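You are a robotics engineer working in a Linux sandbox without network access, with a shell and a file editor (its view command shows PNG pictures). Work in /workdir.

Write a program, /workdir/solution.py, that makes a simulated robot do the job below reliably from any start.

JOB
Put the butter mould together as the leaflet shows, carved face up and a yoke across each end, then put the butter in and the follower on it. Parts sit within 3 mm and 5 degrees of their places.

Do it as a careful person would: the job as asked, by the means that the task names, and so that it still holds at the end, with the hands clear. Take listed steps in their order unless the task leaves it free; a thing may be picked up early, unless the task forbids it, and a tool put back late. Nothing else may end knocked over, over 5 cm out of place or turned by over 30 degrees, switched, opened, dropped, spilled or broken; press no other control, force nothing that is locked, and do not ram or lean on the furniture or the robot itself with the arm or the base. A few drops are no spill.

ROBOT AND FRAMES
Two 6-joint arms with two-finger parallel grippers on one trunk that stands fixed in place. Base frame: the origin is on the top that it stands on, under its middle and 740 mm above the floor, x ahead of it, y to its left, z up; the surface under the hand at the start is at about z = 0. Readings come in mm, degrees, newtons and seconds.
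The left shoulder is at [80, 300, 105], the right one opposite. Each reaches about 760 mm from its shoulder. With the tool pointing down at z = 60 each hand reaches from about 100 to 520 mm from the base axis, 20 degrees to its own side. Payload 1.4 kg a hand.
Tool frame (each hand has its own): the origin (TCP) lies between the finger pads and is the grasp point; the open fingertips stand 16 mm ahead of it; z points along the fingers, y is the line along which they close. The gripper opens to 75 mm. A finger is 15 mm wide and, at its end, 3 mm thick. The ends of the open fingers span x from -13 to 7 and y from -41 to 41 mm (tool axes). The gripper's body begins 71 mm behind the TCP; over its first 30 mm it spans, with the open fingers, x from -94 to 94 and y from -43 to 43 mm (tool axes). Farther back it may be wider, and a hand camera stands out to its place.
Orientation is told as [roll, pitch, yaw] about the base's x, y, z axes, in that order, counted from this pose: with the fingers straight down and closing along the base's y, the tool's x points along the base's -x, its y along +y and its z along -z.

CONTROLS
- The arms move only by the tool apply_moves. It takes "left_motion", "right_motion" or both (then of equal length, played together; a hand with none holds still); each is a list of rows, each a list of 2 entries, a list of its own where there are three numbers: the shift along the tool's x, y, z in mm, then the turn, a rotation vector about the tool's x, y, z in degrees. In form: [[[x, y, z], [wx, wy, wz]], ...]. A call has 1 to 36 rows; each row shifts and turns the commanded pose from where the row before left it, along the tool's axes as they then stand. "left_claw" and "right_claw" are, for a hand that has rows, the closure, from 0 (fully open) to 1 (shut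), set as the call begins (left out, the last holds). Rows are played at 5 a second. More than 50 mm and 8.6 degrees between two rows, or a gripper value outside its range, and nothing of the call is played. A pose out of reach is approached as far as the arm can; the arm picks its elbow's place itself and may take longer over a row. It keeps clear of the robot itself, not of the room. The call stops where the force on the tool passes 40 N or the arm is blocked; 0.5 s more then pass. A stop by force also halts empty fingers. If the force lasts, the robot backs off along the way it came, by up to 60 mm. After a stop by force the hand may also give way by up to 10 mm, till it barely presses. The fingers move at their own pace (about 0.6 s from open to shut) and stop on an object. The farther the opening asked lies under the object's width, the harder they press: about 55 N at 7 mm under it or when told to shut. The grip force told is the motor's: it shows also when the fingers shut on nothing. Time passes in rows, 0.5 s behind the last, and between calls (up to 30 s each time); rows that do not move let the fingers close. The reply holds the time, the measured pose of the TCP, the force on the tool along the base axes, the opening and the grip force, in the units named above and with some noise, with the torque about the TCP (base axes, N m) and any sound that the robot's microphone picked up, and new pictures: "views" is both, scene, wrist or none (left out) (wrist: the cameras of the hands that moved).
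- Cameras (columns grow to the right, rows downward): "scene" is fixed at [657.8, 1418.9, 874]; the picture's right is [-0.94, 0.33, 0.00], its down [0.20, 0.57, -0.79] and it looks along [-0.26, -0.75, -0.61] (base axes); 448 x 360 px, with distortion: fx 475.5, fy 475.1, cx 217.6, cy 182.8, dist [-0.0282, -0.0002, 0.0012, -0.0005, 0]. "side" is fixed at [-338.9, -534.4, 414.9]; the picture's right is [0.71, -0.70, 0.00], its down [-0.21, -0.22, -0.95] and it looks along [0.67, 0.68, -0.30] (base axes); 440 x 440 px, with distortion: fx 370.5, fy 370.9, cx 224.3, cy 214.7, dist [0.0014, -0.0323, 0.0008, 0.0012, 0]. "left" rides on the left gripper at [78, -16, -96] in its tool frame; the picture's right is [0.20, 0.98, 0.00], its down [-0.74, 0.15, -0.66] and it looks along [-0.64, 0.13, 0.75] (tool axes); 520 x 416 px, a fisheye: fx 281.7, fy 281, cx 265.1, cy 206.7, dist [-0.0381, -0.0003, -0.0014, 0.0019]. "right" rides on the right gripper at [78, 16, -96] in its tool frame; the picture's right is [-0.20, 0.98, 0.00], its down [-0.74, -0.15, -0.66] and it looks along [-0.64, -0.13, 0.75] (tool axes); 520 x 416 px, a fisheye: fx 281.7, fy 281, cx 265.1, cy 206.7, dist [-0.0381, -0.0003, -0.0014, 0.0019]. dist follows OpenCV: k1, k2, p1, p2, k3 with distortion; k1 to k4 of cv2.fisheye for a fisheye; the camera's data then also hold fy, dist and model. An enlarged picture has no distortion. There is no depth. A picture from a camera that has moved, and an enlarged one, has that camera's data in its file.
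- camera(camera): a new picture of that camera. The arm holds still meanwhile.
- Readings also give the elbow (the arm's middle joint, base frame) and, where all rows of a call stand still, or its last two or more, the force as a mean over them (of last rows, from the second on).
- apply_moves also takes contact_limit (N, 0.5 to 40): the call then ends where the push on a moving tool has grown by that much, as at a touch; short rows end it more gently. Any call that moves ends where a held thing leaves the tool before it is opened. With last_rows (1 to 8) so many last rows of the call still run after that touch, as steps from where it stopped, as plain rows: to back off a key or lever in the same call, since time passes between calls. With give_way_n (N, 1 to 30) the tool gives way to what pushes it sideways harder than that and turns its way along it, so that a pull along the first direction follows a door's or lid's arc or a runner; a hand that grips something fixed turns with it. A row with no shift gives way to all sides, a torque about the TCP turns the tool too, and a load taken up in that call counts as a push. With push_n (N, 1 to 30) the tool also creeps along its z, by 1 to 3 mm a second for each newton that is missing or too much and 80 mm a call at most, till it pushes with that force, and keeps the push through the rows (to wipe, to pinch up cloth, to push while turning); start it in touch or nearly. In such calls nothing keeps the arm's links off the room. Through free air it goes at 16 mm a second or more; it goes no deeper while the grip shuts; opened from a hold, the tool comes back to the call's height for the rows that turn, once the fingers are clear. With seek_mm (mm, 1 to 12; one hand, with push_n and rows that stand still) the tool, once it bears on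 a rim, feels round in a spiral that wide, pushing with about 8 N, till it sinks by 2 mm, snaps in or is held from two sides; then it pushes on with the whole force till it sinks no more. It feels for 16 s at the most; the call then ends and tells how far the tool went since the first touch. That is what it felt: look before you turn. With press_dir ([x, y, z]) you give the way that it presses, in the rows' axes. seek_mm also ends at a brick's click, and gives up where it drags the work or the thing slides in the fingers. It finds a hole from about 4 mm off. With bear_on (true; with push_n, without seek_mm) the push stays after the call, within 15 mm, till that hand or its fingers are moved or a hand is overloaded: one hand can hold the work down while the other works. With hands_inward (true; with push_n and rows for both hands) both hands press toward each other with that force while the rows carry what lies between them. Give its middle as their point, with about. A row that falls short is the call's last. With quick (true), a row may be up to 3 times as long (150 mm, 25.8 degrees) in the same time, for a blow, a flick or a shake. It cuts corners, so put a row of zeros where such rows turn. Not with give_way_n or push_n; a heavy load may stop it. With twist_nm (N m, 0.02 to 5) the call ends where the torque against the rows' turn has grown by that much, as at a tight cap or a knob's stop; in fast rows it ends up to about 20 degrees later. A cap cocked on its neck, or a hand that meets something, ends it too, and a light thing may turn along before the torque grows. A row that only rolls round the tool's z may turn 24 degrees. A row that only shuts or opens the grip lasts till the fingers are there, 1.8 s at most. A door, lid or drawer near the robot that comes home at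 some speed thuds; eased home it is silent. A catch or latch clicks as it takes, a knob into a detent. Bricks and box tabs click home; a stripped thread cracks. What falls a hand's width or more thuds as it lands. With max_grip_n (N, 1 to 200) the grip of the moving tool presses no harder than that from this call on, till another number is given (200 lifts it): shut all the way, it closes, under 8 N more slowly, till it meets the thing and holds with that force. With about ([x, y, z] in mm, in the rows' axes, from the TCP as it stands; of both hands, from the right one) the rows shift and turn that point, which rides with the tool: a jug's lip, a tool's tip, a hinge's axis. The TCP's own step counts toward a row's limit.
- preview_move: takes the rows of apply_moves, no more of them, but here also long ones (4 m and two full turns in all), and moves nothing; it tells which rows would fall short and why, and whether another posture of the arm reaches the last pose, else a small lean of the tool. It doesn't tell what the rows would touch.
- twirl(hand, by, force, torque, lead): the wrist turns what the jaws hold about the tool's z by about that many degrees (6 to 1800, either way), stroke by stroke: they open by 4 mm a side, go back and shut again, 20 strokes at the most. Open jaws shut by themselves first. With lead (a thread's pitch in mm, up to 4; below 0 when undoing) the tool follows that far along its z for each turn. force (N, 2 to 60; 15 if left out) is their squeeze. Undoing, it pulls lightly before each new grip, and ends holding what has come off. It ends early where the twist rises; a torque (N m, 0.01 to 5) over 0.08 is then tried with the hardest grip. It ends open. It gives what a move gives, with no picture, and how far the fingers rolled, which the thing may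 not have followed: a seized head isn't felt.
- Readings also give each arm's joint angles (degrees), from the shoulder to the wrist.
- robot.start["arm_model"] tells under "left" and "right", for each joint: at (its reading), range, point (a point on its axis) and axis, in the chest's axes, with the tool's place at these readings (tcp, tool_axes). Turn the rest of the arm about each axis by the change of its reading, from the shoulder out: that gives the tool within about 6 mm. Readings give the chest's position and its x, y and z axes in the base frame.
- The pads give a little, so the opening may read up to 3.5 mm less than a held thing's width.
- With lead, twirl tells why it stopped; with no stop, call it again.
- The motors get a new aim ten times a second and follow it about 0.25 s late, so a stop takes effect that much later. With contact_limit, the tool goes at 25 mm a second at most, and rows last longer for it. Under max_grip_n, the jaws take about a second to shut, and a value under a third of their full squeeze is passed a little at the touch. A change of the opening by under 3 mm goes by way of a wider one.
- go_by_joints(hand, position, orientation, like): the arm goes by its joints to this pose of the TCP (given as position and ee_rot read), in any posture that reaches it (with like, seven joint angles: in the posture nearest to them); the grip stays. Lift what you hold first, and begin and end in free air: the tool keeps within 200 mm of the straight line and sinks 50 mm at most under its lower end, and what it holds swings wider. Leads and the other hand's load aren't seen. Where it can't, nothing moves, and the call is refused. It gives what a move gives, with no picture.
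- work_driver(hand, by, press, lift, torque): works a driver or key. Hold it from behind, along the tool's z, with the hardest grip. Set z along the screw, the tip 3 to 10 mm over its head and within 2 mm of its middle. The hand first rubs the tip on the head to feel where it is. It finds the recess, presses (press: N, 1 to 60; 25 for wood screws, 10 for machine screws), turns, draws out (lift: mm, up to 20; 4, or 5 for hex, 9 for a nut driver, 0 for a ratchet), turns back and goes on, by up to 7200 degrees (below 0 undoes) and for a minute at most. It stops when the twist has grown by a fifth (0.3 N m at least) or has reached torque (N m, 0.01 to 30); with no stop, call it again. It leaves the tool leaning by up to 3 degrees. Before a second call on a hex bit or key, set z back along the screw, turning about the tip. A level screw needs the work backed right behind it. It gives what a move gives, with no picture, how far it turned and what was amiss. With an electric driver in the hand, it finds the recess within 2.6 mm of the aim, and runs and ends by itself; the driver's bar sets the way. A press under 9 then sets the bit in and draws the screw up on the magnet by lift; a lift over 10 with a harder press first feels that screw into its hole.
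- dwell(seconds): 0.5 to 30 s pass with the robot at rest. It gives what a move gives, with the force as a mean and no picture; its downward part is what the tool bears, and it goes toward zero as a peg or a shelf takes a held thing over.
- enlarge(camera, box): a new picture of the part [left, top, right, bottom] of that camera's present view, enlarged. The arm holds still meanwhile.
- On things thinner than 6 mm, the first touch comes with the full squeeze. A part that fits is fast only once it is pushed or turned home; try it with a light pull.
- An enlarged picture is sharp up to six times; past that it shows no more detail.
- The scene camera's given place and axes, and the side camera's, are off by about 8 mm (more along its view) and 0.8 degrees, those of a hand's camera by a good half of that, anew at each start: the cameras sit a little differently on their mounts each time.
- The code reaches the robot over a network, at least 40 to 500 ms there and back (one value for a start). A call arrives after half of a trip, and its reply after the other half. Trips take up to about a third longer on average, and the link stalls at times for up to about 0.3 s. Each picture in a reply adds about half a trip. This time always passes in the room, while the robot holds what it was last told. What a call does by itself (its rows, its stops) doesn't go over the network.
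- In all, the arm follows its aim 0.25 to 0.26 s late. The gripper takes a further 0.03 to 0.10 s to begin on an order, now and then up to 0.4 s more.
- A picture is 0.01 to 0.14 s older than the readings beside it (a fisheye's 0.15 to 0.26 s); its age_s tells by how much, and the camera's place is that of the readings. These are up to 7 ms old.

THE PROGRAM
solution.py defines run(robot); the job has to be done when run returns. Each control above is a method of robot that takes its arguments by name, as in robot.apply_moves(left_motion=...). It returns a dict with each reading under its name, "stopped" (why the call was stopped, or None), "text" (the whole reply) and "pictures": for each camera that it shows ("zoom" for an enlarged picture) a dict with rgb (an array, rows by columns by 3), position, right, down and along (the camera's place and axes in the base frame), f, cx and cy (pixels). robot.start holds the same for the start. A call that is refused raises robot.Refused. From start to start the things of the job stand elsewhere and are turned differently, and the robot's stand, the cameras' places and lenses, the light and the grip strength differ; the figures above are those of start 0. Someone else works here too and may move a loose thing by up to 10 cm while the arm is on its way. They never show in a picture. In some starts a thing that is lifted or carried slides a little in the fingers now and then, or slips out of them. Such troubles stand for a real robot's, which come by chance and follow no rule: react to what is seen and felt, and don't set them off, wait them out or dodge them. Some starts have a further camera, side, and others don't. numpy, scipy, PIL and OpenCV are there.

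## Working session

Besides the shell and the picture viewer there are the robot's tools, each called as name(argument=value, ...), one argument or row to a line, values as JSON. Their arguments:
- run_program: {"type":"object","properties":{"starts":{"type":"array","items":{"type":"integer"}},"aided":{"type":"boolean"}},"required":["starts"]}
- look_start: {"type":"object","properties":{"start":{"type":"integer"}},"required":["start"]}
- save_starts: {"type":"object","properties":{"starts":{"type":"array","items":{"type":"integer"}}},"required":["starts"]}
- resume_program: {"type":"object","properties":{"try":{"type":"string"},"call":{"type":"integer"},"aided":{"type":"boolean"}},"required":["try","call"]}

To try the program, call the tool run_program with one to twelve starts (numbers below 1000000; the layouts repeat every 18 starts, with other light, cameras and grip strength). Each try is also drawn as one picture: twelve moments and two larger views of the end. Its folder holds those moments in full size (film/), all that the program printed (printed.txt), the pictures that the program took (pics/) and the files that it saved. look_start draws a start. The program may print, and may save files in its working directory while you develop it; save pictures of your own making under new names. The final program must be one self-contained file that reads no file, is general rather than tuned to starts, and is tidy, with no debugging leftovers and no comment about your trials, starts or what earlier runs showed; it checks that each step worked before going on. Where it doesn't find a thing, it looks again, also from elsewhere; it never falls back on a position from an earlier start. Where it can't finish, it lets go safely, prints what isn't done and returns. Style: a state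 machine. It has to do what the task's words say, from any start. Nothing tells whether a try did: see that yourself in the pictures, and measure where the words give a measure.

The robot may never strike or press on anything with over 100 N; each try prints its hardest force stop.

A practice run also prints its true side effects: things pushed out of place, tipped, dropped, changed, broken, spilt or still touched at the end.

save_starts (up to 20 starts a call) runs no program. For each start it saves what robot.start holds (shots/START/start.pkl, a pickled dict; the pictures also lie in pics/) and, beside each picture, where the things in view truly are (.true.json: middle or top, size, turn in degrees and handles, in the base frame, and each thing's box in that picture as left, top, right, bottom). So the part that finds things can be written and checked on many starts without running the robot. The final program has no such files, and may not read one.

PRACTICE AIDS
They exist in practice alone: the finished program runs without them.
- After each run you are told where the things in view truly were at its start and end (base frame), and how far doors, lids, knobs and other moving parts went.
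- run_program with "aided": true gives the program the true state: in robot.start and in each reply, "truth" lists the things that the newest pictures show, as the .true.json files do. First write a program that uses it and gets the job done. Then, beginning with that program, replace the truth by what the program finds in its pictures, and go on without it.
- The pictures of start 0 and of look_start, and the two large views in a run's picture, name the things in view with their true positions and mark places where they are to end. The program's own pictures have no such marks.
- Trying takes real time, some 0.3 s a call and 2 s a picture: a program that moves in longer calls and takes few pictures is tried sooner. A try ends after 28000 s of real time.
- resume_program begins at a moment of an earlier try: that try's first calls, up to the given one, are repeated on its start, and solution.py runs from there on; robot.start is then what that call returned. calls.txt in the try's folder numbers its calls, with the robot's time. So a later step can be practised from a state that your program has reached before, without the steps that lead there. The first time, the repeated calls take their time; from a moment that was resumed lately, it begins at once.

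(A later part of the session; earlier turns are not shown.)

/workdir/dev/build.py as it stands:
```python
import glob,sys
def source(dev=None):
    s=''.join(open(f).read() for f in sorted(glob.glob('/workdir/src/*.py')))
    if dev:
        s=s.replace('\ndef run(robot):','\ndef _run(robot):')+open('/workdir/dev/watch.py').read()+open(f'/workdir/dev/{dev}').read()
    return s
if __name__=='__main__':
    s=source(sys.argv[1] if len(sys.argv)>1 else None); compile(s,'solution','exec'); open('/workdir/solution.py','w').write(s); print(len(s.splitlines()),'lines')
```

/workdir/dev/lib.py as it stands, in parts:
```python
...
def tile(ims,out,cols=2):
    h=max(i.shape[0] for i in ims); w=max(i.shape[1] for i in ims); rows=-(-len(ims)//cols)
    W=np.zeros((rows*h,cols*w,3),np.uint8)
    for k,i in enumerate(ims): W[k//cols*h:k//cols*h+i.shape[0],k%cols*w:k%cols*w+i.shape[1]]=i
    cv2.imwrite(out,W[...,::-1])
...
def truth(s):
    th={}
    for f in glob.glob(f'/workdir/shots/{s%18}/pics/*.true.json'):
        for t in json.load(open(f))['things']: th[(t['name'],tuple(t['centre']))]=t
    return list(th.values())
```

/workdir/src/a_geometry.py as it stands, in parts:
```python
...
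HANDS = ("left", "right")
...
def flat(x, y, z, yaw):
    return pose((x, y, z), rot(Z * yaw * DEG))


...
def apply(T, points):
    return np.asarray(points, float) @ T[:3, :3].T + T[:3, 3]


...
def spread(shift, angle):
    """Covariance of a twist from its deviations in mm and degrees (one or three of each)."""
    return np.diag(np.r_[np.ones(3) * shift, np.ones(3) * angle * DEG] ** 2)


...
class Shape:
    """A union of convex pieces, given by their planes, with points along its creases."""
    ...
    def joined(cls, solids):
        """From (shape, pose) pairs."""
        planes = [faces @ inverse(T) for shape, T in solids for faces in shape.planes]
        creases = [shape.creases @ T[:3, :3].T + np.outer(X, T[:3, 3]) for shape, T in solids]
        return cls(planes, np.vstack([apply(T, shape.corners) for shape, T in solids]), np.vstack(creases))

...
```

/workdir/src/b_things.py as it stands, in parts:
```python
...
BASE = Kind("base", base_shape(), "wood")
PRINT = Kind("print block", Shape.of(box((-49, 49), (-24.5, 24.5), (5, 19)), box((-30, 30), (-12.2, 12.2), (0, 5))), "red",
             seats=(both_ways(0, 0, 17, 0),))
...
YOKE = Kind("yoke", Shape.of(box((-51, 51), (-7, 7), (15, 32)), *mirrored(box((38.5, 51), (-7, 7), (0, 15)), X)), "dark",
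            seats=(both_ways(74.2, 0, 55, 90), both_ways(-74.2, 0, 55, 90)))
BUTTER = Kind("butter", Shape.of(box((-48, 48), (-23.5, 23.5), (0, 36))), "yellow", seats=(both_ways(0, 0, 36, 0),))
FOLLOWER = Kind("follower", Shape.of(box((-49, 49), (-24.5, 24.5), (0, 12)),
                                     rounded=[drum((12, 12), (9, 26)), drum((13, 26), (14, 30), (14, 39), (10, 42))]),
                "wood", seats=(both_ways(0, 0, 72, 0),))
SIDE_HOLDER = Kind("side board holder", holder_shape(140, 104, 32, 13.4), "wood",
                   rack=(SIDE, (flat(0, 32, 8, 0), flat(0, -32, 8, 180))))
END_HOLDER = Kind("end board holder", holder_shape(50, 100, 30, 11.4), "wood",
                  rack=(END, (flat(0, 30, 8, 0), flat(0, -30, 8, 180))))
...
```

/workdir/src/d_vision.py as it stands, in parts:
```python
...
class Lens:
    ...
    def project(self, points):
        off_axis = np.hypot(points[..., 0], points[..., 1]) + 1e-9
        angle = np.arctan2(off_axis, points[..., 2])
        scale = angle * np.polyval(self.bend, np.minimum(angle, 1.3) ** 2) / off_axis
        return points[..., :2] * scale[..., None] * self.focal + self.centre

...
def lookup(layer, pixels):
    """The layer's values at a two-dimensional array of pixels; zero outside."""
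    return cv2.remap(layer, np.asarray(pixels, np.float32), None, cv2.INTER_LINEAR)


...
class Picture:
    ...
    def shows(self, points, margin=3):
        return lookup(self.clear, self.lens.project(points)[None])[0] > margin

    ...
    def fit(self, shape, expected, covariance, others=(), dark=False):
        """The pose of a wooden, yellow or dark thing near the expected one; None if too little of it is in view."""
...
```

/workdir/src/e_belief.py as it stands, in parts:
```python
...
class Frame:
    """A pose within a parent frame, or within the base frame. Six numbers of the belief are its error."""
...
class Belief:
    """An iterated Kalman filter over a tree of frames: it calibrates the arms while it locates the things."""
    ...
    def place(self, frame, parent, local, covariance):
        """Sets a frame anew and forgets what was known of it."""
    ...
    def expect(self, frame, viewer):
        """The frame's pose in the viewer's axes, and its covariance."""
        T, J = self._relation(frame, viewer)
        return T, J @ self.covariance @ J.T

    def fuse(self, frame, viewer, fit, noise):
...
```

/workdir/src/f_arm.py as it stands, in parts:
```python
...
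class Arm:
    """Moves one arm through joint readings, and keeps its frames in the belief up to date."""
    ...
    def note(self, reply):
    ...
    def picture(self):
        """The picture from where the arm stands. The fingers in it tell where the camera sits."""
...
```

run_program(
  starts=[0,1,3,4,5,7,8,9,11,13,14,16],
)

```text
start 0: the program ran to its end; ended at 65 s after 18 calls; force stops 0; side effects: none; picture: runs/007_start0/film.png
truly, at the start (base frame, mm): mould base middle [360.0, 342.0, 11.0], turned 41.0 degrees; carved print block middle [60.0, 544.0, 10.0], turned -54.0 degrees; side board middle [429.0, 602.0, 42.0], turned -77.0 degrees; end board middle [195.0, 97.0, 44.0], turned -78.0 degrees; dark yoke middle [472.0, 84.0, 16.0], turned 28.0 degrees; side board middle [367.0, 588.0, 42.0], turned 103.0 degrees; end board middle [182.0, 156.0, 44.0], turned -78.0 degrees; dark yoke middle [371.0, 162.0, 16.0], turned 62.0 degrees; block of cold butter middle [154.0, -6.0, 18.0], turned -11.0 degrees; follower with a knob middle [350.0, 807.0, 21.0], turned 77.0 degrees; leaflet middle [670.0, 227.0, 133.0], turned -84.0 degrees; end board holder middle [189.0, 126.0, 11.0], turned -78.0 degrees; side board holder middle [398.0, 595.0, 11.0], turned -77.0 degrees; marble slab middle [315.0, 5.0, 5.0], turned -90.0 degrees; dairy salt jar middle [745.0, -285.0, 55.0], turned -82.0 degrees; chives jar middle [733.0, -185.0, 55.0], turned -102.0 degrees
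truly, at the end (base frame, mm): mould base middle [360.0, 342.0, 11.0], turned 41.0 degrees; carved print block middle [60.0, 544.0, 10.0], turned -54.0 degrees; side board middle [429.0, 602.0, 42.0], turned -77.0 degrees; end board middle [195.0, 97.0, 44.0], turned -78.0 degrees; dark yoke middle [472.0, 84.0, 16.0], turned 28.0 degrees; side board middle [367.0, 588.0, 42.0], turned 103.0 degrees; end board middle [182.0, 156.0, 44.0], turned -78.0 degrees; dark yoke middle [371.0, 162.0, 16.0], turned 62.0 degrees; block of cold butter middle [154.0, -6.0, 18.0], turned -11.0 degrees; follower with a knob middle [350.0, 807.0, 21.0], turned 77.0 degrees; side board holder middle [398.0, 595.0, 11.0], turned -77.0 degrees; end board holder middle [189.0, 126.0, 11.0], turned -78.0 degrees
/workdir/runs/007_start0
left 860 [-39.  -4.  94.  76.  62.  92.] gain 13 left 116
right 860 [-13.  -7.  89.  78.  62.  93.] gain 3 left 25
real 108 s cpu 5 s calls 19 pics 18

start 1: the program ran to its end; ended at 71 s after 19 calls; force stops 0; side effects: none; picture: runs/007_start1/film.png
truly, at the start (base frame, mm): mould base middle [401.0, 169.0, 11.0], turned -40.0 degrees; carved print block middle [250.0, 466.0, 10.0], turned 16.0 degrees; side board middle [486.0, 426.0, 42.0], turned -68.0 degrees; end board middle [291.0, -55.0, 44.0], turned -130.0 degrees; dark yoke middle [422.0, -204.0, 16.0], turned -157.0 degrees; side board middle [427.0, 402.0, 42.0], turned 112.0 degrees; end board middle [329.0, -9.0, 44.0], turned -130.0 degrees; dark yoke middle [445.0, -62.0, 16.0], turned 105.0 degrees; block of cold butter middle [143.0, -172.0, 18.0], turned 20.0 degrees; follower with a knob middle [187.0, 242.0, 21.0], turned 6.0 degrees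; side board holder middle [456.0, 414.0, 11.0], turned -68.0 degrees; marble slab middle [315.0, -195.0, 5.0], turned -90.0 degrees; end board holder middle [310.0, -32.0, 11.0], turned -130.0 degrees; leaflet middle [688.0, 138.0, 133.0], turned -86.0 degrees; chives jar middle [733.0, -385.0, 55.0], turned -102.0 degrees; dairy salt jar middle [745.0, -485.0, 55.0], turned -82.0 degrees
truly, at the end (base frame, mm): mould base middle [401.0, 169.0, 11.0], turned -40.0 degrees; carved print block middle [250.0, 466.0, 10.0], turned 16.0 degrees; side board middle [486.0, 426.0, 42.0], turned -68.0 degrees; end board middle [291.0, -55.0, 44.0], turned -130.0 degrees; dark yoke middle [422.0, -204.0, 16.0], turned -157.0 degrees; side board middle [427.0, 402.0, 42.0], turned 112.0 degrees; end board middle [329.0, -9.0, 44.0], turned -130.0 degrees; dark yoke middle [445.0, -62.0, 16.0], turned 105.0 degrees; block of cold butter middle [143.0, -172.0, 18.0], turned 20.0 degrees; follower with a knob middle [187.0, 242.0, 21.0], turned 6.0 degrees; side board holder middle [456.0, 414.0, 11.0], turned -68.0 degrees; marble slab middle [315.0, -195.0, 5.0], turned -90.0 degrees
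/workdir/runs/007_start1
left 901 [ -6. -12. 110.  81. 117. -99.] gain 14 left 120
right 830 [ 38.  -5.  96.  75.  85. 107.] gain 3 left 24
real 117 s cpu 6 s calls 20 pics 18

start 3: the program ran to its end; ended at 76 s after 18 calls; force stops 0; side effects: none; picture: runs/007_start3/film.png
truly, at the start (base frame, mm): mould base middle [181.0, 517.0, 11.0], turned 71.0 degrees; carved print block middle [418.0, 327.0, 10.0], turned -31.0 degrees; side board middle [412.0, 567.0, 42.0], turned -70.0 degrees; end board middle [378.0, 181.0, 44.0], turned -72.0 degrees; dark yoke middle [180.0, 221.0, 16.0], turned 165.0 degrees; side board middle [352.0, 545.0, 42.0], turned 110.0 degrees; end board middle [359.0, 238.0, 44.0], turned -72.0 degrees; dark yoke middle [403.0, 400.0, 16.0], turned 93.0 degrees; block of cold butter middle [393.0, -49.0, 23.0], turned 91.0 degrees; follower with a knob middle [450.0, 753.0, 21.0], turned -42.0 degrees; side board holder middle [382.0, 556.0, 11.0], turned -70.0 degrees; marble slab middle [414.0, 34.0, 5.0], turned -86.0 degrees; dairy salt jar middle [745.0, -285.0, 55.0], turned -82.0 degrees; chives jar middle [733.0, -185.0, 55.0], turned -102.0 degrees; end board holder middle [369.0, 209.0, 11.0], turned -72.0 degrees
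truly, at the end (base frame, mm): mould base middle [181.0, 517.0, 11.0], turned 71.0 degrees; carved print block middle [418.0, 327.0, 10.0], turned -31.0 degrees; side board middle [412.0, 567.0, 42.0], turned -70.0 degrees; end board middle [378.0, 181.0, 44.0], turned -72.0 degrees; dark yoke middle [180.0, 221.0, 16.0], turned 165.0 degrees; side board middle [352.0, 545.0, 42.0], turned 110.0 degrees; end board middle [359.0, 238.0, 44.0], turned -72.0 degrees; dark yoke middle [403.0, 400.0, 16.0], turned 93.0 degrees; block of cold butter middle [393.0, -49.0, 23.0], turned 91.0 degrees; follower with a knob middle [450.0, 753.0, 21.0], turned -42.0 degrees; side board holder middle [382.0, 556.0, 11.0], turned -70.0 degrees; end board holder middle [369.0, 209.0, 11.0], turned -72.0 degrees
/workdir/runs/007_start3
left 894 [30. 16. 94. 73. 34. 93.] gain 23 left 109
right 904 [42. 32. 43. 79. 73. 34.] gain 3 left 28
real 110 s cpu 3 s calls 19 pics 18

start 4: the program ran to its end; ended at 73 s after 18 calls; force stops 0; side effects: none; picture: runs/007_start4/film.png
truly, at the start (base frame, mm): mould base middle [250.0, 319.0, 11.0], turned 119.0 degrees; carved print block middle [279.0, 751.0, 10.0], turned -35.0 degrees; side board middle [439.0, 551.0, 42.0], turned -104.0 degrees; end board middle [281.0, 40.0, 44.0], turned -75.0 degrees; dark yoke middle [379.0, 23.0, 16.0], turned 45.0 degrees; side board middle [377.0, 567.0, 42.0], turned 76.0 degrees; end board middle [266.0, 98.0, 44.0], turned -75.0 degrees; dark yoke middle [453.0, 212.0, 16.0], turned -82.0 degrees; block of cold butter middle [198.0, -92.0, 28.0], turned -124.0 degrees; follower with a knob middle [30.0, 452.0, 21.0], turned -137.0 degrees; leaflet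 middle [630.0, 263.0, 133.0], turned -87.0 degrees; end board holder middle [273.0, 69.0, 11.0], turned -75.0 degrees; side board holder middle [408.0, 559.0, 11.0], turned -104.0 degrees; chives jar middle [683.0, -235.0, 55.0], turned -102.0 degrees; dairy salt jar middle [695.0, -335.0, 55.0], turned -82.0 degrees; marble slab middle [179.0, -52.0, 5.0], turned -94.0 degrees
truly, at the end (base frame, mm): mould base middle [250.0, 319.0, 11.0], turned 119.0 degrees; carved print block middle [279.0, 751.0, 10.0], turned -35.0 degrees; side board middle [439.0, 551.0, 42.0], turned -104.0 degrees; end board middle [281.0, 40.0, 44.0], turned -75.0 degrees; dark yoke middle [379.0, 23.0, 16.0], turned 45.0 degrees; side board middle [377.0, 567.0, 42.0], turned 76.0 degrees; end board middle [266.0, 98.0, 44.0], turned -75.0 degrees; dark yoke middle [453.0, 212.0, 16.0], turned -82.0 degrees; block of cold butter middle [198.0, -92.0, 28.0], turned -124.0 degrees; follower with a knob middle [30.0, 452.0, 21.0], turned -137.0 degrees; side board holder middle [408.0, 559.0, 11.0], turned -104.0 degrees
/workdir/runs/007_start4
left 902 [  28.  -16.  102.   77.  135. -107.] gain 17 left 125
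right 830 [ 38.  -5.  96.  75.  85. 107.] gain 4 left 26
real 122 s cpu 7 s calls 19 pics 18

start 5: the program ran to its end; ended at 63 s after 18 calls; force stops 0; side effects: none; picture: runs/007_start5/film.png
truly, at the start (base frame, mm): mould base middle [339.0, -177.0, 11.0], turned -92.0 degrees; carved print block middle [221.0, 171.0, 10.0], turned 37.0 degrees; side board middle [406.0, 107.0, 42.0], turned -85.0 degrees; end board middle [163.0, -275.0, 44.0], turned -123.0 degrees; dark yoke middle [521.0, -405.0, 16.0], turned -50.0 degrees; side board middle [343.0, 101.0, 42.0], turned 95.0 degrees; end board middle [195.0, -225.0, 44.0], turned -123.0 degrees; dark yoke middle [470.0, -105.0, 16.0], turned -24.0 degrees; block of cold butter middle [146.0, -493.0, 28.0], turned 105.0 degrees; follower with a knob middle [158.0, -28.0, 21.0], turned 145.0 degrees; side board holder middle [375.0, 104.0, 11.0], turned -85.0 degrees; end board holder middle [179.0, -250.0, 11.0], turned -123.0 degrees; marble slab middle [196.0, -524.0, 5.0], turned -116.0 degrees; leaflet middle [672.0, -37.0, 133.0], turned -96.0 degrees
truly, at the end (base frame, mm): mould base middle [339.0, -177.0, 11.0], turned -92.0 degrees; carved print block middle [221.0, 171.0, 10.0], turned 37.0 degrees; side board middle [406.0, 107.0, 42.0], turned -85.0 degrees; end board middle [163.0, -275.0, 44.0], turned -123.0 degrees; dark yoke middle [521.0, -405.0, 16.0], turned -50.0 degrees; side board middle [343.0, 101.0, 42.0], turned 95.0 degrees; end board middle [195.0, -225.0, 44.0], turned -123.0 degrees; dark yoke middle [470.0, -105.0, 16.0], turned -24.0 degrees; block of cold butter middle [146.0, -493.0, 28.0], turned 105.0 degrees; follower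 with a knob middle [158.0, -28.0, 21.0], turned 145.0 degrees; marble slab middle [196.0, -524.0, 5.0], turned -116.0 degrees; end board holder middle [179.0, -250.0, 11.0], turned -123.0 degrees
/workdir/runs/007_start5
left 911 [46. 22. 63. 70. 80. 71.] gain 16 left 101
right 840 [-45. -14. 109.  61.  54.  93.] gain 2 left 31
real 106 s cpu 5 s calls 19 pics 18

start 7: the program ran to its end; ended at 69 s after 18 calls; force stops 0; side effects: none; picture: runs/007_start7/film.png
truly, at the start (base frame, mm): mould base middle [303.0, 178.0, 11.0], turned 164.0 degrees; carved print block middle [266.0, 432.0, 10.0], turned 140.0 degrees; side board middle [482.0, 452.0, 42.0], turned -69.0 degrees; end board middle [378.0, -73.0, 44.0], turned -70.0 degrees; dark yoke middle [462.0, -8.0, 16.0], turned 22.0 degrees; side board middle [422.0, 428.0, 42.0], turned 111.0 degrees; end board middle [357.0, -16.0, 44.0], turned -70.0 degrees; dark yoke middle [459.0, 147.0, 16.0], turned 5.0 degrees; block of cold butter middle [268.0, -186.0, 27.0], turned -66.0 degrees; follower with a knob middle [83.0, 431.0, 21.0], turned -180.0 degrees; side board holder middle [452.0, 440.0, 11.0], turned -69.0 degrees; marble slab middle [214.0, -232.0, 5.0], turned -89.0 degrees; end board holder middle [367.0, -44.0, 11.0], turned -70.0 degrees; leaflet middle [668.0, 106.0, 133.0], turned -100.0 degrees; chives jar middle [733.0, -385.0, 55.0], turned -102.0 degrees; dairy salt jar middle [745.0, -485.0, 55.0], turned -82.0 degrees
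truly, at the end (base frame, mm): mould base middle [303.0, 178.0, 11.0], turned 164.0 degrees; carved print block middle [266.0, 432.0, 10.0], turned 140.0 degrees; side board middle [482.0, 452.0, 42.0], turned -69.0 degrees; end board middle [378.0, -73.0, 44.0], turned -70.0 degrees; dark yoke middle [462.0, -8.0, 16.0], turned 22.0 degrees; side board middle [422.0, 428.0, 42.0], turned 111.0 degrees; end board middle [357.0, -16.0, 44.0], turned -70.0 degrees; dark yoke middle [459.0, 147.0, 16.0], turned 5.0 degrees; block of cold butter middle [268.0, -186.0, 27.0], turned -66.0 degrees; follower with a knob middle [83.0, 431.0, 21.0], turned -180.0 degrees; side board holder middle [452.0, 440.0, 11.0], turned -69.0 degrees; marble slab middle [214.0, -232.0, 5.0], turned -89.0 degrees
/workdir/runs/007_start7
left 890 [-20. -10.  90.  77.  67.  97.] gain 15 left 114
right 858 [29. 28. 60. 70. 51. 86.] gain 2 left 32
real 114 s cpu 5 s calls 19 pics 18

start 8: the program ran to its end; ended at 63 s after 18 calls; force stops 0; side effects: none; picture: runs/007_start8/film.png
truly, at the start (base frame, mm): mould base middle [282.0, 4.0, 11.0], turned -74.0 degrees; carved print block middle [156.0, 183.0, 10.0], turned -179.0 degrees; side board middle [372.0, 260.0, 42.0], turned -90.0 degrees; end board middle [257.0, -244.0, 44.0], turned -77.0 degrees; dark yoke middle [446.0, -188.0, 16.0], turned -16.0 degrees; side board middle [308.0, 260.0, 42.0], turned 90.0 degrees; end board middle [243.0, -185.0, 44.0], turned -77.0 degrees; dark yoke middle [435.0, -28.0, 16.0], turned 26.0 degrees; block of cold butter middle [379.0, -265.0, 18.0], turned 84.0 degrees; follower with a knob middle [463.0, 229.0, 21.0], turned 12.0 degrees; side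 board holder middle [340.0, 260.0, 11.0], turned -90.0 degrees; marble slab middle [265.0, -345.0, 5.0], turned -90.0 degrees; end board holder middle [250.0, -215.0, 11.0], turned -77.0 degrees; leaflet middle [599.0, -36.0, 133.0], turned -91.0 degrees; chives jar middle [683.0, -535.0, 55.0], turned -102.0 degrees
truly, at the end (base frame, mm): mould base middle [282.0, 4.0, 11.0], turned -74.0 degrees; carved print block middle [156.0, 183.0, 10.0], turned -179.0 degrees; side board middle [372.0, 260.0, 42.0], turned -90.0 degrees; end board middle [257.0, -244.0, 44.0], turned -77.0 degrees; dark yoke middle [446.0, -188.0, 16.0], turned -16.0 degrees; side board middle [308.0, 260.0, 42.0], turned 90.0 degrees; end board middle [243.0, -185.0, 44.0], turned -77.0 degrees; dark yoke middle [435.0, -28.0, 16.0], turned 26.0 degrees; block of cold butter middle [379.0, -265.0, 18.0], turned 84.0 degrees; follower with a knob middle [463.0, 229.0, 21.0], turned 12.0 degrees; marble slab middle [265.0, -345.0, 5.0], turned -90.0 degrees; side board holder middle [340.0, 260.0, 11.0], turned -90.0 degrees; end board holder middle [250.0, -215.0, 11.0], turned -77.0 degrees
/workdir/runs/007_start8
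left 893 [-67.  -6. 106.  63.  55. 111.] gain 18 left 119
right 841 [-58. -16.  95.  58.  88.  86.] gain 2 left 25
real 101 s cpu 4 s calls 19 pics 18

start 9: the program ran to its end; ended at 71 s after 18 calls; force stops 0; side effects: none; picture: runs/007_start9/film.png
truly, at the start (base frame, mm): mould base middle [341.0, -61.0, 11.0], turned 149.0 degrees; carved print block middle [119.0, -116.0, 10.0], turned 85.0 degrees; side board middle [449.0, 237.0, 42.0], turned -80.0 degrees; end board middle [237.0, -277.0, 44.0], turned -90.0 degrees; dark yoke middle [403.0, -303.0, 16.0], turned 64.0 degrees; side board middle [386.0, 226.0, 42.0], turned 100.0 degrees; end board middle [237.0, -217.0, 44.0], turned -90.0 degrees; dark yoke middle [334.0, -233.0, 16.0], turned -90.0 degrees; block of cold butter middle [238.0, -461.0, 24.0], turned -123.0 degrees; follower with a knob middle [53.0, 120.0, 21.0], turned -83.0 degrees; side board holder middle [418.0, 231.0, 11.0], turned -80.0 degrees; end board holder middle [237.0, -247.0, 11.0], turned -90.0 degrees; marble slab middle [201.0, -396.0, 5.0], turned -77.0 degrees; leaflet middle [622.0, 73.0, 133.0], turned -83.0 degrees; chives jar middle [683.0, -585.0, 55.0], turned -102.0 degrees
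truly, at the end (base frame, mm): mould base middle [341.0, -61.0, 11.0], turned 149.0 degrees; carved print block middle [119.0, -116.0, 10.0], turned 85.0 degrees; side board middle [449.0, 237.0, 42.0], turned -80.0 degrees; end board middle [237.0, -277.0, 44.0], turned -90.0 degrees; dark yoke middle [403.0, -303.0, 16.0], turned 64.0 degrees; side board middle [386.0, 226.0, 42.0], turned 100.0 degrees; end board middle [237.0, -217.0, 44.0], turned -90.0 degrees; dark yoke middle [334.0, -233.0, 16.0], turned -90.0 degrees; block of cold butter middle [238.0, -461.0, 24.0], turned -123.0 degrees; follower with a knob middle [53.0, 120.0, 21.0], turned -83.0 degrees; marble slab middle [201.0, -396.0, 5.0], turned -77.0 degrees; end board holder middle [237.0, -247.0, 11.0], turned -90.0 degrees; side board holder middle [418.0, 231.0, 11.0], turned -80.0 degrees
/workdir/runs/007_start9
left 849 [42. 23. 65. 79. 52. 71.] gain 18 left 97
right 848 [-24.  -6.  95.  80.  96.  65.] gain 3 left 26
real 120 s cpu 7 s calls 19 pics 18

start 11: the program ran to its end; ended at 77 s after 19 calls; force stops 0; side effects: none; picture: runs/007_start11/film.png
truly, at the start (base frame, mm): mould base middle [167.0, 42.0, 11.0], turned -73.0 degrees; carved print block middle [467.0, -105.0, 10.0], turned -78.0 degrees; side board middle [386.0, 190.0, 42.0], turned -75.0 degrees; end board middle [332.0, -221.0, 44.0], turned -118.0 degrees; dark yoke middle [399.0, -385.0, 16.0], turned 148.0 degrees; side board middle [324.0, 174.0, 42.0], turned 105.0 degrees; end board middle [360.0, -169.0, 44.0], turned -118.0 degrees; dark yoke middle [268.0, -277.0, 16.0], turned -170.0 degrees; block of cold butter middle [136.0, -465.0, 25.0], turned -152.0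 degrees; follower with a knob middle [507.0, 255.0, 21.0], turned -69.0 degrees; end board holder middle [346.0, -195.0, 11.0], turned -118.0 degrees; side board holder middle [355.0, 182.0, 11.0], turned -75.0 degrees; marble slab middle [214.0, -406.0, 5.0], turned -81.0 degrees; leaflet middle [682.0, -151.0, 133.0], turned -86.0 degrees; chives jar middle [733.0, -585.0, 55.0], turned -102.0 degrees
truly, at the end (base frame, mm): mould base middle [167.0, 42.0, 11.0], turned -73.0 degrees; carved print block middle [467.0, -105.0, 10.0], turned -78.0 degrees; side board middle [386.0, 190.0, 42.0], turned -75.0 degrees; end board middle [332.0, -221.0, 44.0], turned -118.0 degrees; dark yoke middle [399.0, -385.0, 16.0], turned 148.0 degrees; side board middle [324.0, 174.0, 42.0], turned 105.0 degrees; end board middle [360.0, -169.0, 44.0], turned -118.0 degrees; dark yoke middle [268.0, -277.0, 16.0], turned -170.0 degrees; block of cold butter middle [136.0, -465.0, 25.0], turned -152.0 degrees; follower with a knob middle [507.0, 255.0, 21.0], turned -69.0 degrees; marble slab middle [214.0, -406.0, 5.0], turned -81.0 degrees; end board holder middle [346.0, -195.0, 11.0], turned -118.0 degrees; side board holder middle [355.0, 182.0, 11.0], turned -75.0 degrees
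/workdir/runs/007_start11
left 871 [ 14.   3.  72.  66.  79. 110.] gain 18 left 96
right 854 [35. 18. 85. 68. 45. 98.] gain 2 left 22
real 113 s cpu 3 s calls 20 pics 18

start 13: the program ran to its end; ended at 61 s after 18 calls; force stops 0; side effects: none; picture: runs/007_start13/film.png
truly, at the start (base frame, mm): mould base middle [267.0, 140.0, 11.0], turned -163.0 degrees; carved print block middle [70.0, 527.0, 10.0], turned 78.0 degrees; side board middle [473.0, 413.0, 42.0], turned -112.0 degrees; end board middle [246.0, -76.0, 44.0], turned -82.0 degrees; dark yoke middle [499.0, -113.0, 16.0], turned -59.0 degrees; side board middle [414.0, 437.0, 42.0], turned 68.0 degrees; end board middle [238.0, -16.0, 44.0], turned -82.0 degrees; dark yoke middle [489.0, 61.0, 16.0], turned -147.0 degrees; block of cold butter middle [452.0, -219.0, 18.0], turned -70.0 degrees; follower with a knob middle [168.0, 410.0, 21.0], turned -80.0 degrees; marble slab middle [315.0, -195.0, 5.0], turned -90.0 degrees; side board holder middle [444.0, 425.0, 11.0], turned -112.0 degrees; leaflet middle [671.0, 168.0, 133.0], turned -87.0 degrees; end board holder middle [242.0, -46.0, 11.0], turned -82.0 degrees; chives jar middle [733.0, -385.0, 55.0], turned -102.0 degrees; dairy salt jar middle [745.0, -485.0, 55.0], turned -82.0 degrees
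truly, at the end (base frame, mm): mould base middle [267.0, 140.0, 11.0], turned -163.0 degrees; carved print block middle [70.0, 527.0, 10.0], turned 78.0 degrees; side board middle [473.0, 413.0, 42.0], turned -112.0 degrees; end board middle [246.0, -76.0, 44.0], turned -82.0 degrees; dark yoke middle [499.0, -113.0, 16.0], turned -59.0 degrees; side board middle [414.0, 437.0, 42.0], turned 68.0 degrees; end board middle [238.0, -16.0, 44.0], turned -82.0 degrees; dark yoke middle [489.0, 61.0, 16.0], turned -147.0 degrees; block of cold butter middle [452.0, -219.0, 18.0], turned -70.0 degrees; follower with a knob middle [168.0, 410.0, 21.0], turned -80.0 degrees; side board holder middle [444.0, 425.0, 11.0], turned -112.0 degrees; marble slab middle [315.0, -195.0, 5.0], turned -90.0 degrees
/workdir/runs/007_start13
left 880 [-40.   1.  86.  79.  91. -25.] gain 18 left 120
right 847 [-10. -22. 102.  81.  92. 102.] gain 3 left 28
real 109 s cpu 6 s calls 19 pics 18

start 14: the program ran to its end; ended at 66 s after 18 calls; force stops 0; side effects: none; picture: runs/007_start14/film.png
truly, at the start (base frame, mm): mould base middle [302.0, 39.0, 11.0], turned -89.0 degrees; carved print block middle [216.0, 217.0, 10.0], turned 28.0 degrees; side board middle [384.0, 266.0, 42.0], turned -98.0 degrees; end board middle [300.0, -193.0, 44.0], turned -75.0 degrees; dark yoke middle [395.0, -26.0, 16.0], turned 3.0 degrees; side board middle [321.0, 275.0, 42.0], turned 82.0 degrees; end board middle [284.0, -135.0, 44.0], turned -75.0 degrees; dark yoke middle [453.0, -139.0, 16.0], turned 160.0 degrees; block of cold butter middle [367.0, -374.0, 25.0], turned -96.0 degrees; follower with a knob middle [233.0, 426.0, 21.0], turned -161.0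 degrees; side board holder middle [353.0, 271.0, 11.0], turned -98.0 degrees; marble slab middle [304.0, -315.0, 5.0], turned -124.0 degrees; end board holder middle [292.0, -164.0, 11.0], turned -75.0 degrees; leaflet middle [676.0, -24.0, 133.0], turned -81.0 degrees; chives jar middle [733.0, -485.0, 55.0], turned -102.0 degrees
truly, at the end (base frame, mm): mould base middle [302.0, 39.0, 11.0], turned -89.0 degrees; carved print block middle [216.0, 217.0, 10.0], turned 28.0 degrees; side board middle [384.0, 266.0, 42.0], turned -98.0 degrees; end board middle [300.0, -193.0, 44.0], turned -75.0 degrees; dark yoke middle [395.0, -26.0, 16.0], turned 3.0 degrees; side board middle [321.0, 275.0, 42.0], turned 82.0 degrees; end board middle [284.0, -135.0, 44.0], turned -75.0 degrees; dark yoke middle [453.0, -139.0, 16.0], turned 160.0 degrees; block of cold butter middle [367.0, -374.0, 25.0], turned -96.0 degrees; follower with a knob middle [233.0, 426.0, 21.0], turned -161.0 degrees; marble slab middle [304.0, -315.0, 5.0], turned -124.0 degrees; side board holder middle [353.0, 271.0, 11.0], turned -98.0 degrees; end board holder middle [292.0, -164.0, 11.0], turned -75.0 degrees
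/workdir/runs/007_start14
left 863 [-116.  -18.  115.   74.   51.   86.] gain 15 left 107
right 892 [35. 34. 69. 74. 40. 88.] gain 2 left 19
real 117 s cpu 7 s calls 19 pics 18

start 16: the program ran to its end; ended at 68 s after 18 calls; force stops 0; side effects: none; picture: runs/007_start16/film.png
truly, at the start (base frame, mm): mould base middle [315.0, 50.0, 11.0], turned -90.0 degrees; carved print block middle [149.0, 86.0, 10.0], turned -124.0 degrees; side board middle [412.0, 297.0, 42.0], turned -87.0 degrees; end board middle [206.0, -110.0, 44.0], turned -82.0 degrees; dark yoke middle [438.0, -2.0, 16.0], turned -12.0 degrees; side board middle [348.0, 293.0, 42.0], turned 93.0 degrees; end board middle [197.0, -50.0, 44.0], turned -82.0 degrees; dark yoke middle [461.0, 169.0, 16.0], turned 98.0 degrees; block of cold butter middle [396.0, -290.0, 25.0], turned 136.0 degrees; follower with a knob middle [221.0, 459.0, 21.0], turned 35.0 degrees; side board holder middle [380.0, 295.0, 11.0], turned -87.0 degrees; marble slab middle [439.0, -249.0, 5.0], turned -116.0 degrees; end board holder middle [202.0, -80.0, 11.0], turned -82.0 degrees; leaflet middle [673.0, 59.0, 133.0], turned -99.0 degrees; chives jar middle [733.0, -485.0, 55.0], turned -102.0 degrees
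truly, at the end (base frame, mm): mould base middle [315.0, 50.0, 11.0], turned -90.0 degrees; carved print block middle [149.0, 86.0, 10.0], turned -124.0 degrees; side board middle [412.0, 297.0, 42.0], turned -87.0 degrees; end board middle [206.0, -110.0, 44.0], turned -82.0 degrees; dark yoke middle [438.0, -2.0, 16.0], turned -12.0 degrees; side board middle [348.0, 293.0, 42.0], turned 93.0 degrees; end board middle [197.0, -50.0, 44.0], turned -82.0 degrees; dark yoke middle [461.0, 169.0, 16.0], turned 98.0 degrees; block of cold butter middle [396.0, -290.0, 25.0], turned 136.0 degrees; follower with a knob middle [221.0, 459.0, 21.0], turned 35.0 degrees; side board holder middle [380.0, 295.0, 11.0], turned -87.0 degrees; marble slab middle [439.0, -249.0, 5.0], turned -116.0 degrees
/workdir/runs/007_start16
left 930 [-73. -13. 102.  73.  58. 111.] gain 17 left 107
right 848 [-111.  -12.   90.   80.   73.   82.] gain 2 left 26
real 107 s cpu 4 s calls 19 pics 18
```

```bash
cd /workdir/dev; cat > t1.py <<'E'
from lib import *
ims=[]
for s in(9,16):
    log=pickle.load(open(f'/workdir/runs/007_start{s}/log.pkl','rb'))
    P=[p['rgb'] for n,k,r in log[1:] for p in(r.get('pictures') or {}).values()]
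    ims+=[cv2.resize(P[i],None,fx=.8,fy=.8,interpolation=cv2.INTER_AREA) for i in(0,1,2,3,7,8,9,10)]
tile(ims,'m1.png',4)
E
timeout 200 python3 t1.py
```

```text
(no output)
```

View /workdir/dev/m1.png

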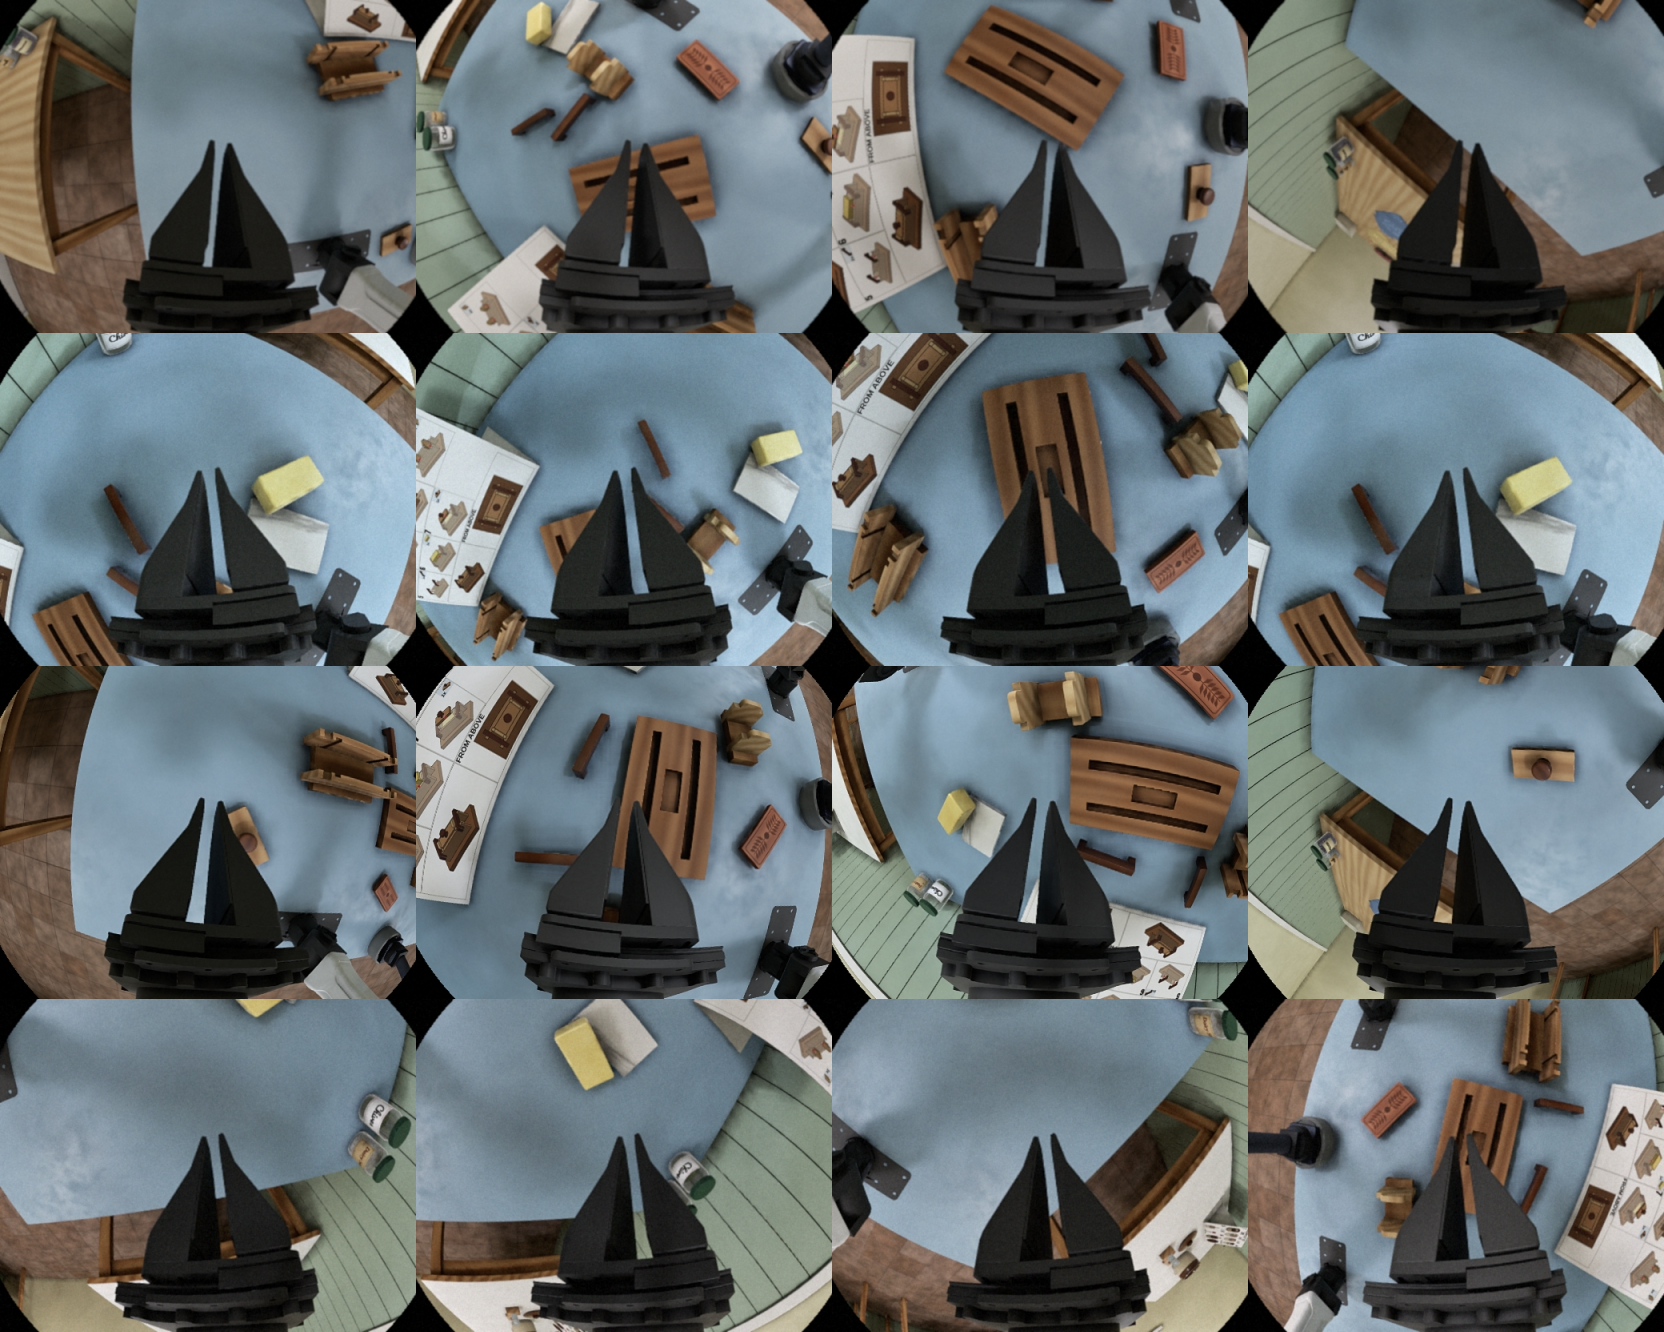

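```bash
cd /workdir/dev; cat >> lib.py <<'E'
NAMES={'mould base':(BASE,0),'carved print block':(PRINT,0),'dark yoke':(YOKE,90),'block of cold butter':(BUTTER,0),'follower with a knob':(FOLLOWER,0),'side board holder':(SIDE_HOLDER,0),'end board holder':(END_HOLDER,90)}
def true_poses(s):
    return [(NAMES[t['name']][0],flat(*t['centre'][:2],max(0,t['centre'][2]-18) if 'butter' in t['name'] else 0,t['yaw']+NAMES[t['name']][1])) for t in truth(s) if t['name'] in NAMES]
class Stub:
    Refused=RuntimeError
    def __init__(s,st): s.start=st
E
cat > t1.py <<'E'
from lib import *
col={}; fits={}
for d in sorted(glob.glob('/workdir/runs/007_start*')):
    s=int(d.split('start')[1]); log=pickle.load(open(d+'/log.pkl','rb')); B=Belief(); R=Stub(log[0][2]); arms={h:Arm(R,B,h) for h in HANDS}
    th=[]
    for k,T in true_poses(s):
        f=Frame(); f.kind=k; f.shape=Shape.joined([(k.shape,np.eye(4))]+[(k.rack[0].shape,P) for P in (k.rack[1] if k.rack else ())])
        B.place(f,None,T,spread([1,1,4],[6,6,1]) if k is BUTTER else spread([1,1,.3],[.2,.2,.6])); th.append(f)
    for a in arms.values(): a.picture()
    Q=[]
    for n,kw,r in log[1:]:
        for h,a in arms.items():
            a.note(r)
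            if a.shot is None: continue
            pic=a.picture(); L=np.log(pic.soft+6); tb=(pic.warmth<-0.035)&(pic.clear>3); t0=np.median(L[tb],0)
            for f in sorted(th,key=lambda f:-f.shape.radius):
                T,C=B.expect(f,a.camera)
                if pic.shows(apply(T,f.shape.points)).mean()<0.7 or np.linalg.norm(T[:3,3])>600: continue
                ft=pic.fit(f.shape,T,C+spread(1,.3),[(g.shape,B.expect(g,a.camera)[0]) for g in th if g is not f])
                if not ft: continue
                Q.append(ft.quality); fits.setdefault(f.kind.name,[]).append(ft.quality)
                if ft.quality>.45:
                    B.fuse(f,a.camera,ft,spread(.4,.2))
                    P=apply(ft.pose,(f.shape.points-4*f.shape.normals)[f.shape.normals[:,2]>.3]); P=P[pic.shows(P)]
                    c=np.median(lookup(L,a.lens.project(P)[None])[0],0)-t0; w=lookup(pic.warmth,a.lens.project(P)[None])[0]-np.median(pic.warmth[tb])
                    col.setdefault(f.kind.name,[]).append([c[0]-c[1],c[1]-c[2],c[1],np.percentile(w,10),np.median(pic.warmth[tb])])
    print(s,len(Q),'q %.2f'%np.median(Q),[a.linkage.offsets.round(1) for a in arms.values()])
for k,v in col.items():
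    print(k.ljust(18),len(v),'q',np.percentile(fits[k],[2,10,50]),' '.join(str(x) for x in np.percentile(v,[0,5,50,95,100],axis=0).T))
E
timeout 550 python3 t1.py
```

```text
0 25 q 0.85 [array([-2.2, -0. , -0.8, -1.3, -0.5, -1.8]), array([ 1.3,  0.7, -2.2,  1.3,  2.9,  2.8])]
1 31 q 0.86 [array([-1.4,  0.4, -0.2,  0.7, -3.4, -2.4]), array([ 0.1, -0.3, -0.5,  0.6,  1.4,  1.7])]
11 35 q 0.86 [array([-0.3,  0.6, -0.5,  1.7,  0.8, -2. ]), array([-0.2,  0.4, -1. ,  0.3, -0.7,  1.8])]
13 26 q 0.80 [array([-0.1, -0.3,  0.3, -0.3,  0.4, -0.3]), array([-1.1,  0.7, -1.7,  2.5, -2. , -2.8])]
14 35 q 0.87 [array([-0.1,  0.2, -0.8, -1.2, -0.4, -1.4]), array([-0. ,  1.3, -1.9,  1.7,  0.8, -3.2])]
16 36 q 0.85 [array([-0.1,  0.5, -0.6,  1.8,  1.9,  0.3]), array([-0.3,  0.8, -3. ,  0.4, -0.4,  0.7])]
3 28 q 0.85 [array([-0.2,  0.2, -0.2,  0. ,  1. ,  2.8]), array([-0.4, -0.4,  0.1,  0.1, -1.4, -2.2])]
4 27 q 0.83 [array([-0.4,  2.1, -1.2,  2.5, -1.4,  2.4]), array([-0.2, -0.7, -0.8,  0.8, -1.6, -0.7])]
5 38 q 0.86 [array([-0.3,  0. ,  0.2,  0.6,  0.2,  5.1]), array([-0. ,  1.4, -0.4,  2.8,  0.1, -0.8])]
7 30 q 0.78 [array([-1.5,  0.1,  0.2,  0.7, -2.2, -2.1]), array([-1.7,  1.2, -4.4,  0.6, -0.9,  1.6])]
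8 34 q 0.91 [array([-0.4, -0.6, -0.1, -0.5, -0.6, -2.3]), array([-1.2, -0.2, -0.4, -0.1, -0.3,  1.3])]
9 35 q 0.81 [array([ 0.4, -0.7, -0.2,  0.1,  1.8,  1.4]), array([-0.2,  1.8, -1.3,  2.4,  1.1, -1.2])]
base               48 q [0.44 0.79 0.89] [0.41 0.42 0.48 0.52 0.53] [0.34 0.37 0.42 0.48 0.49] [-0.77 -0.73 -0.47 -0.39 -0.37] [0.21 0.23 0.26 0.29 0.3 ] [-0.11 -0.1  -0.08 -0.05 -0.05]
side board holder  41 q [0.55 0.76 0.83] [0.4  0.41 0.44 0.48 0.5 ] [0.39 0.41 0.46 0.49 0.51] [-0.82 -0.72 -0.54 -0.36 -0.23] [0.21 0.23 0.25 0.28 0.28] [-0.1  -0.1  -0.09 -0.05 -0.05]
follower           38 q [0.69 0.74 0.93] [0.27 0.3  0.37 0.41 0.43] [0.28 0.29 0.36 0.41 0.42] [-0.68 -0.49 -0.28 -0.1  -0.06] [0.15 0.16 0.2  0.24 0.25] [-0.1  -0.1  -0.09 -0.05 -0.05]
print block        46 q [0.67 0.76 0.89] [0.47 0.49 0.56 0.64 0.66] [0.24 0.25 0.32 0.42 0.47] [-0.85 -0.81 -0.57 -0.42 -0.35] [0.21 0.22 0.27 0.33 0.34] [-0.1  -0.09 -0.08 -0.05 -0.05]
butter             50 q [0.01 0.74 0.85] [0.19 0.19 0.21 0.24 0.25] [0.32 0.36 0.42 0.51 0.52] [0.15 0.21 0.27 0.39 0.49] [0.01 0.14 0.18 0.21 0.22] [-0.11 -0.11 -0.08 -0.05 -0.05]
yoke               91 q [0.   0.71 0.86] [0.29 0.39 0.53 0.63 0.66] [0.14 0.19 0.36 0.44 0.5 ] [-1.37 -1.29 -1.05 -0.81 -0.71] [0.12 0.15 0.23 0.28 0.31] [-0.11 -0.1  -0.09 -0.05 -0.05]
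end board holder   52 q [0.13 0.66 0.75] [0.3  0.33 0.38 0.44 0.46] [0.36 0.39 0.44 0.5  0.54] [-0.82 -0.68 -0.45 -0.29 -0.17] [0.17 0.18 0.2  0.23 0.23] [-0.11 -0.1  -0.09 -0.05 -0.05]
numpy/_core/fromnumeric.py:3860: RuntimeWarning: Mean of empty slice.
  return _methods._mean(a, axis=axis, dtype=dtype,
numpy/_core/_methods.py:136: RuntimeWarning: invalid value encountered in divide
  ret = um.true_divide(
```

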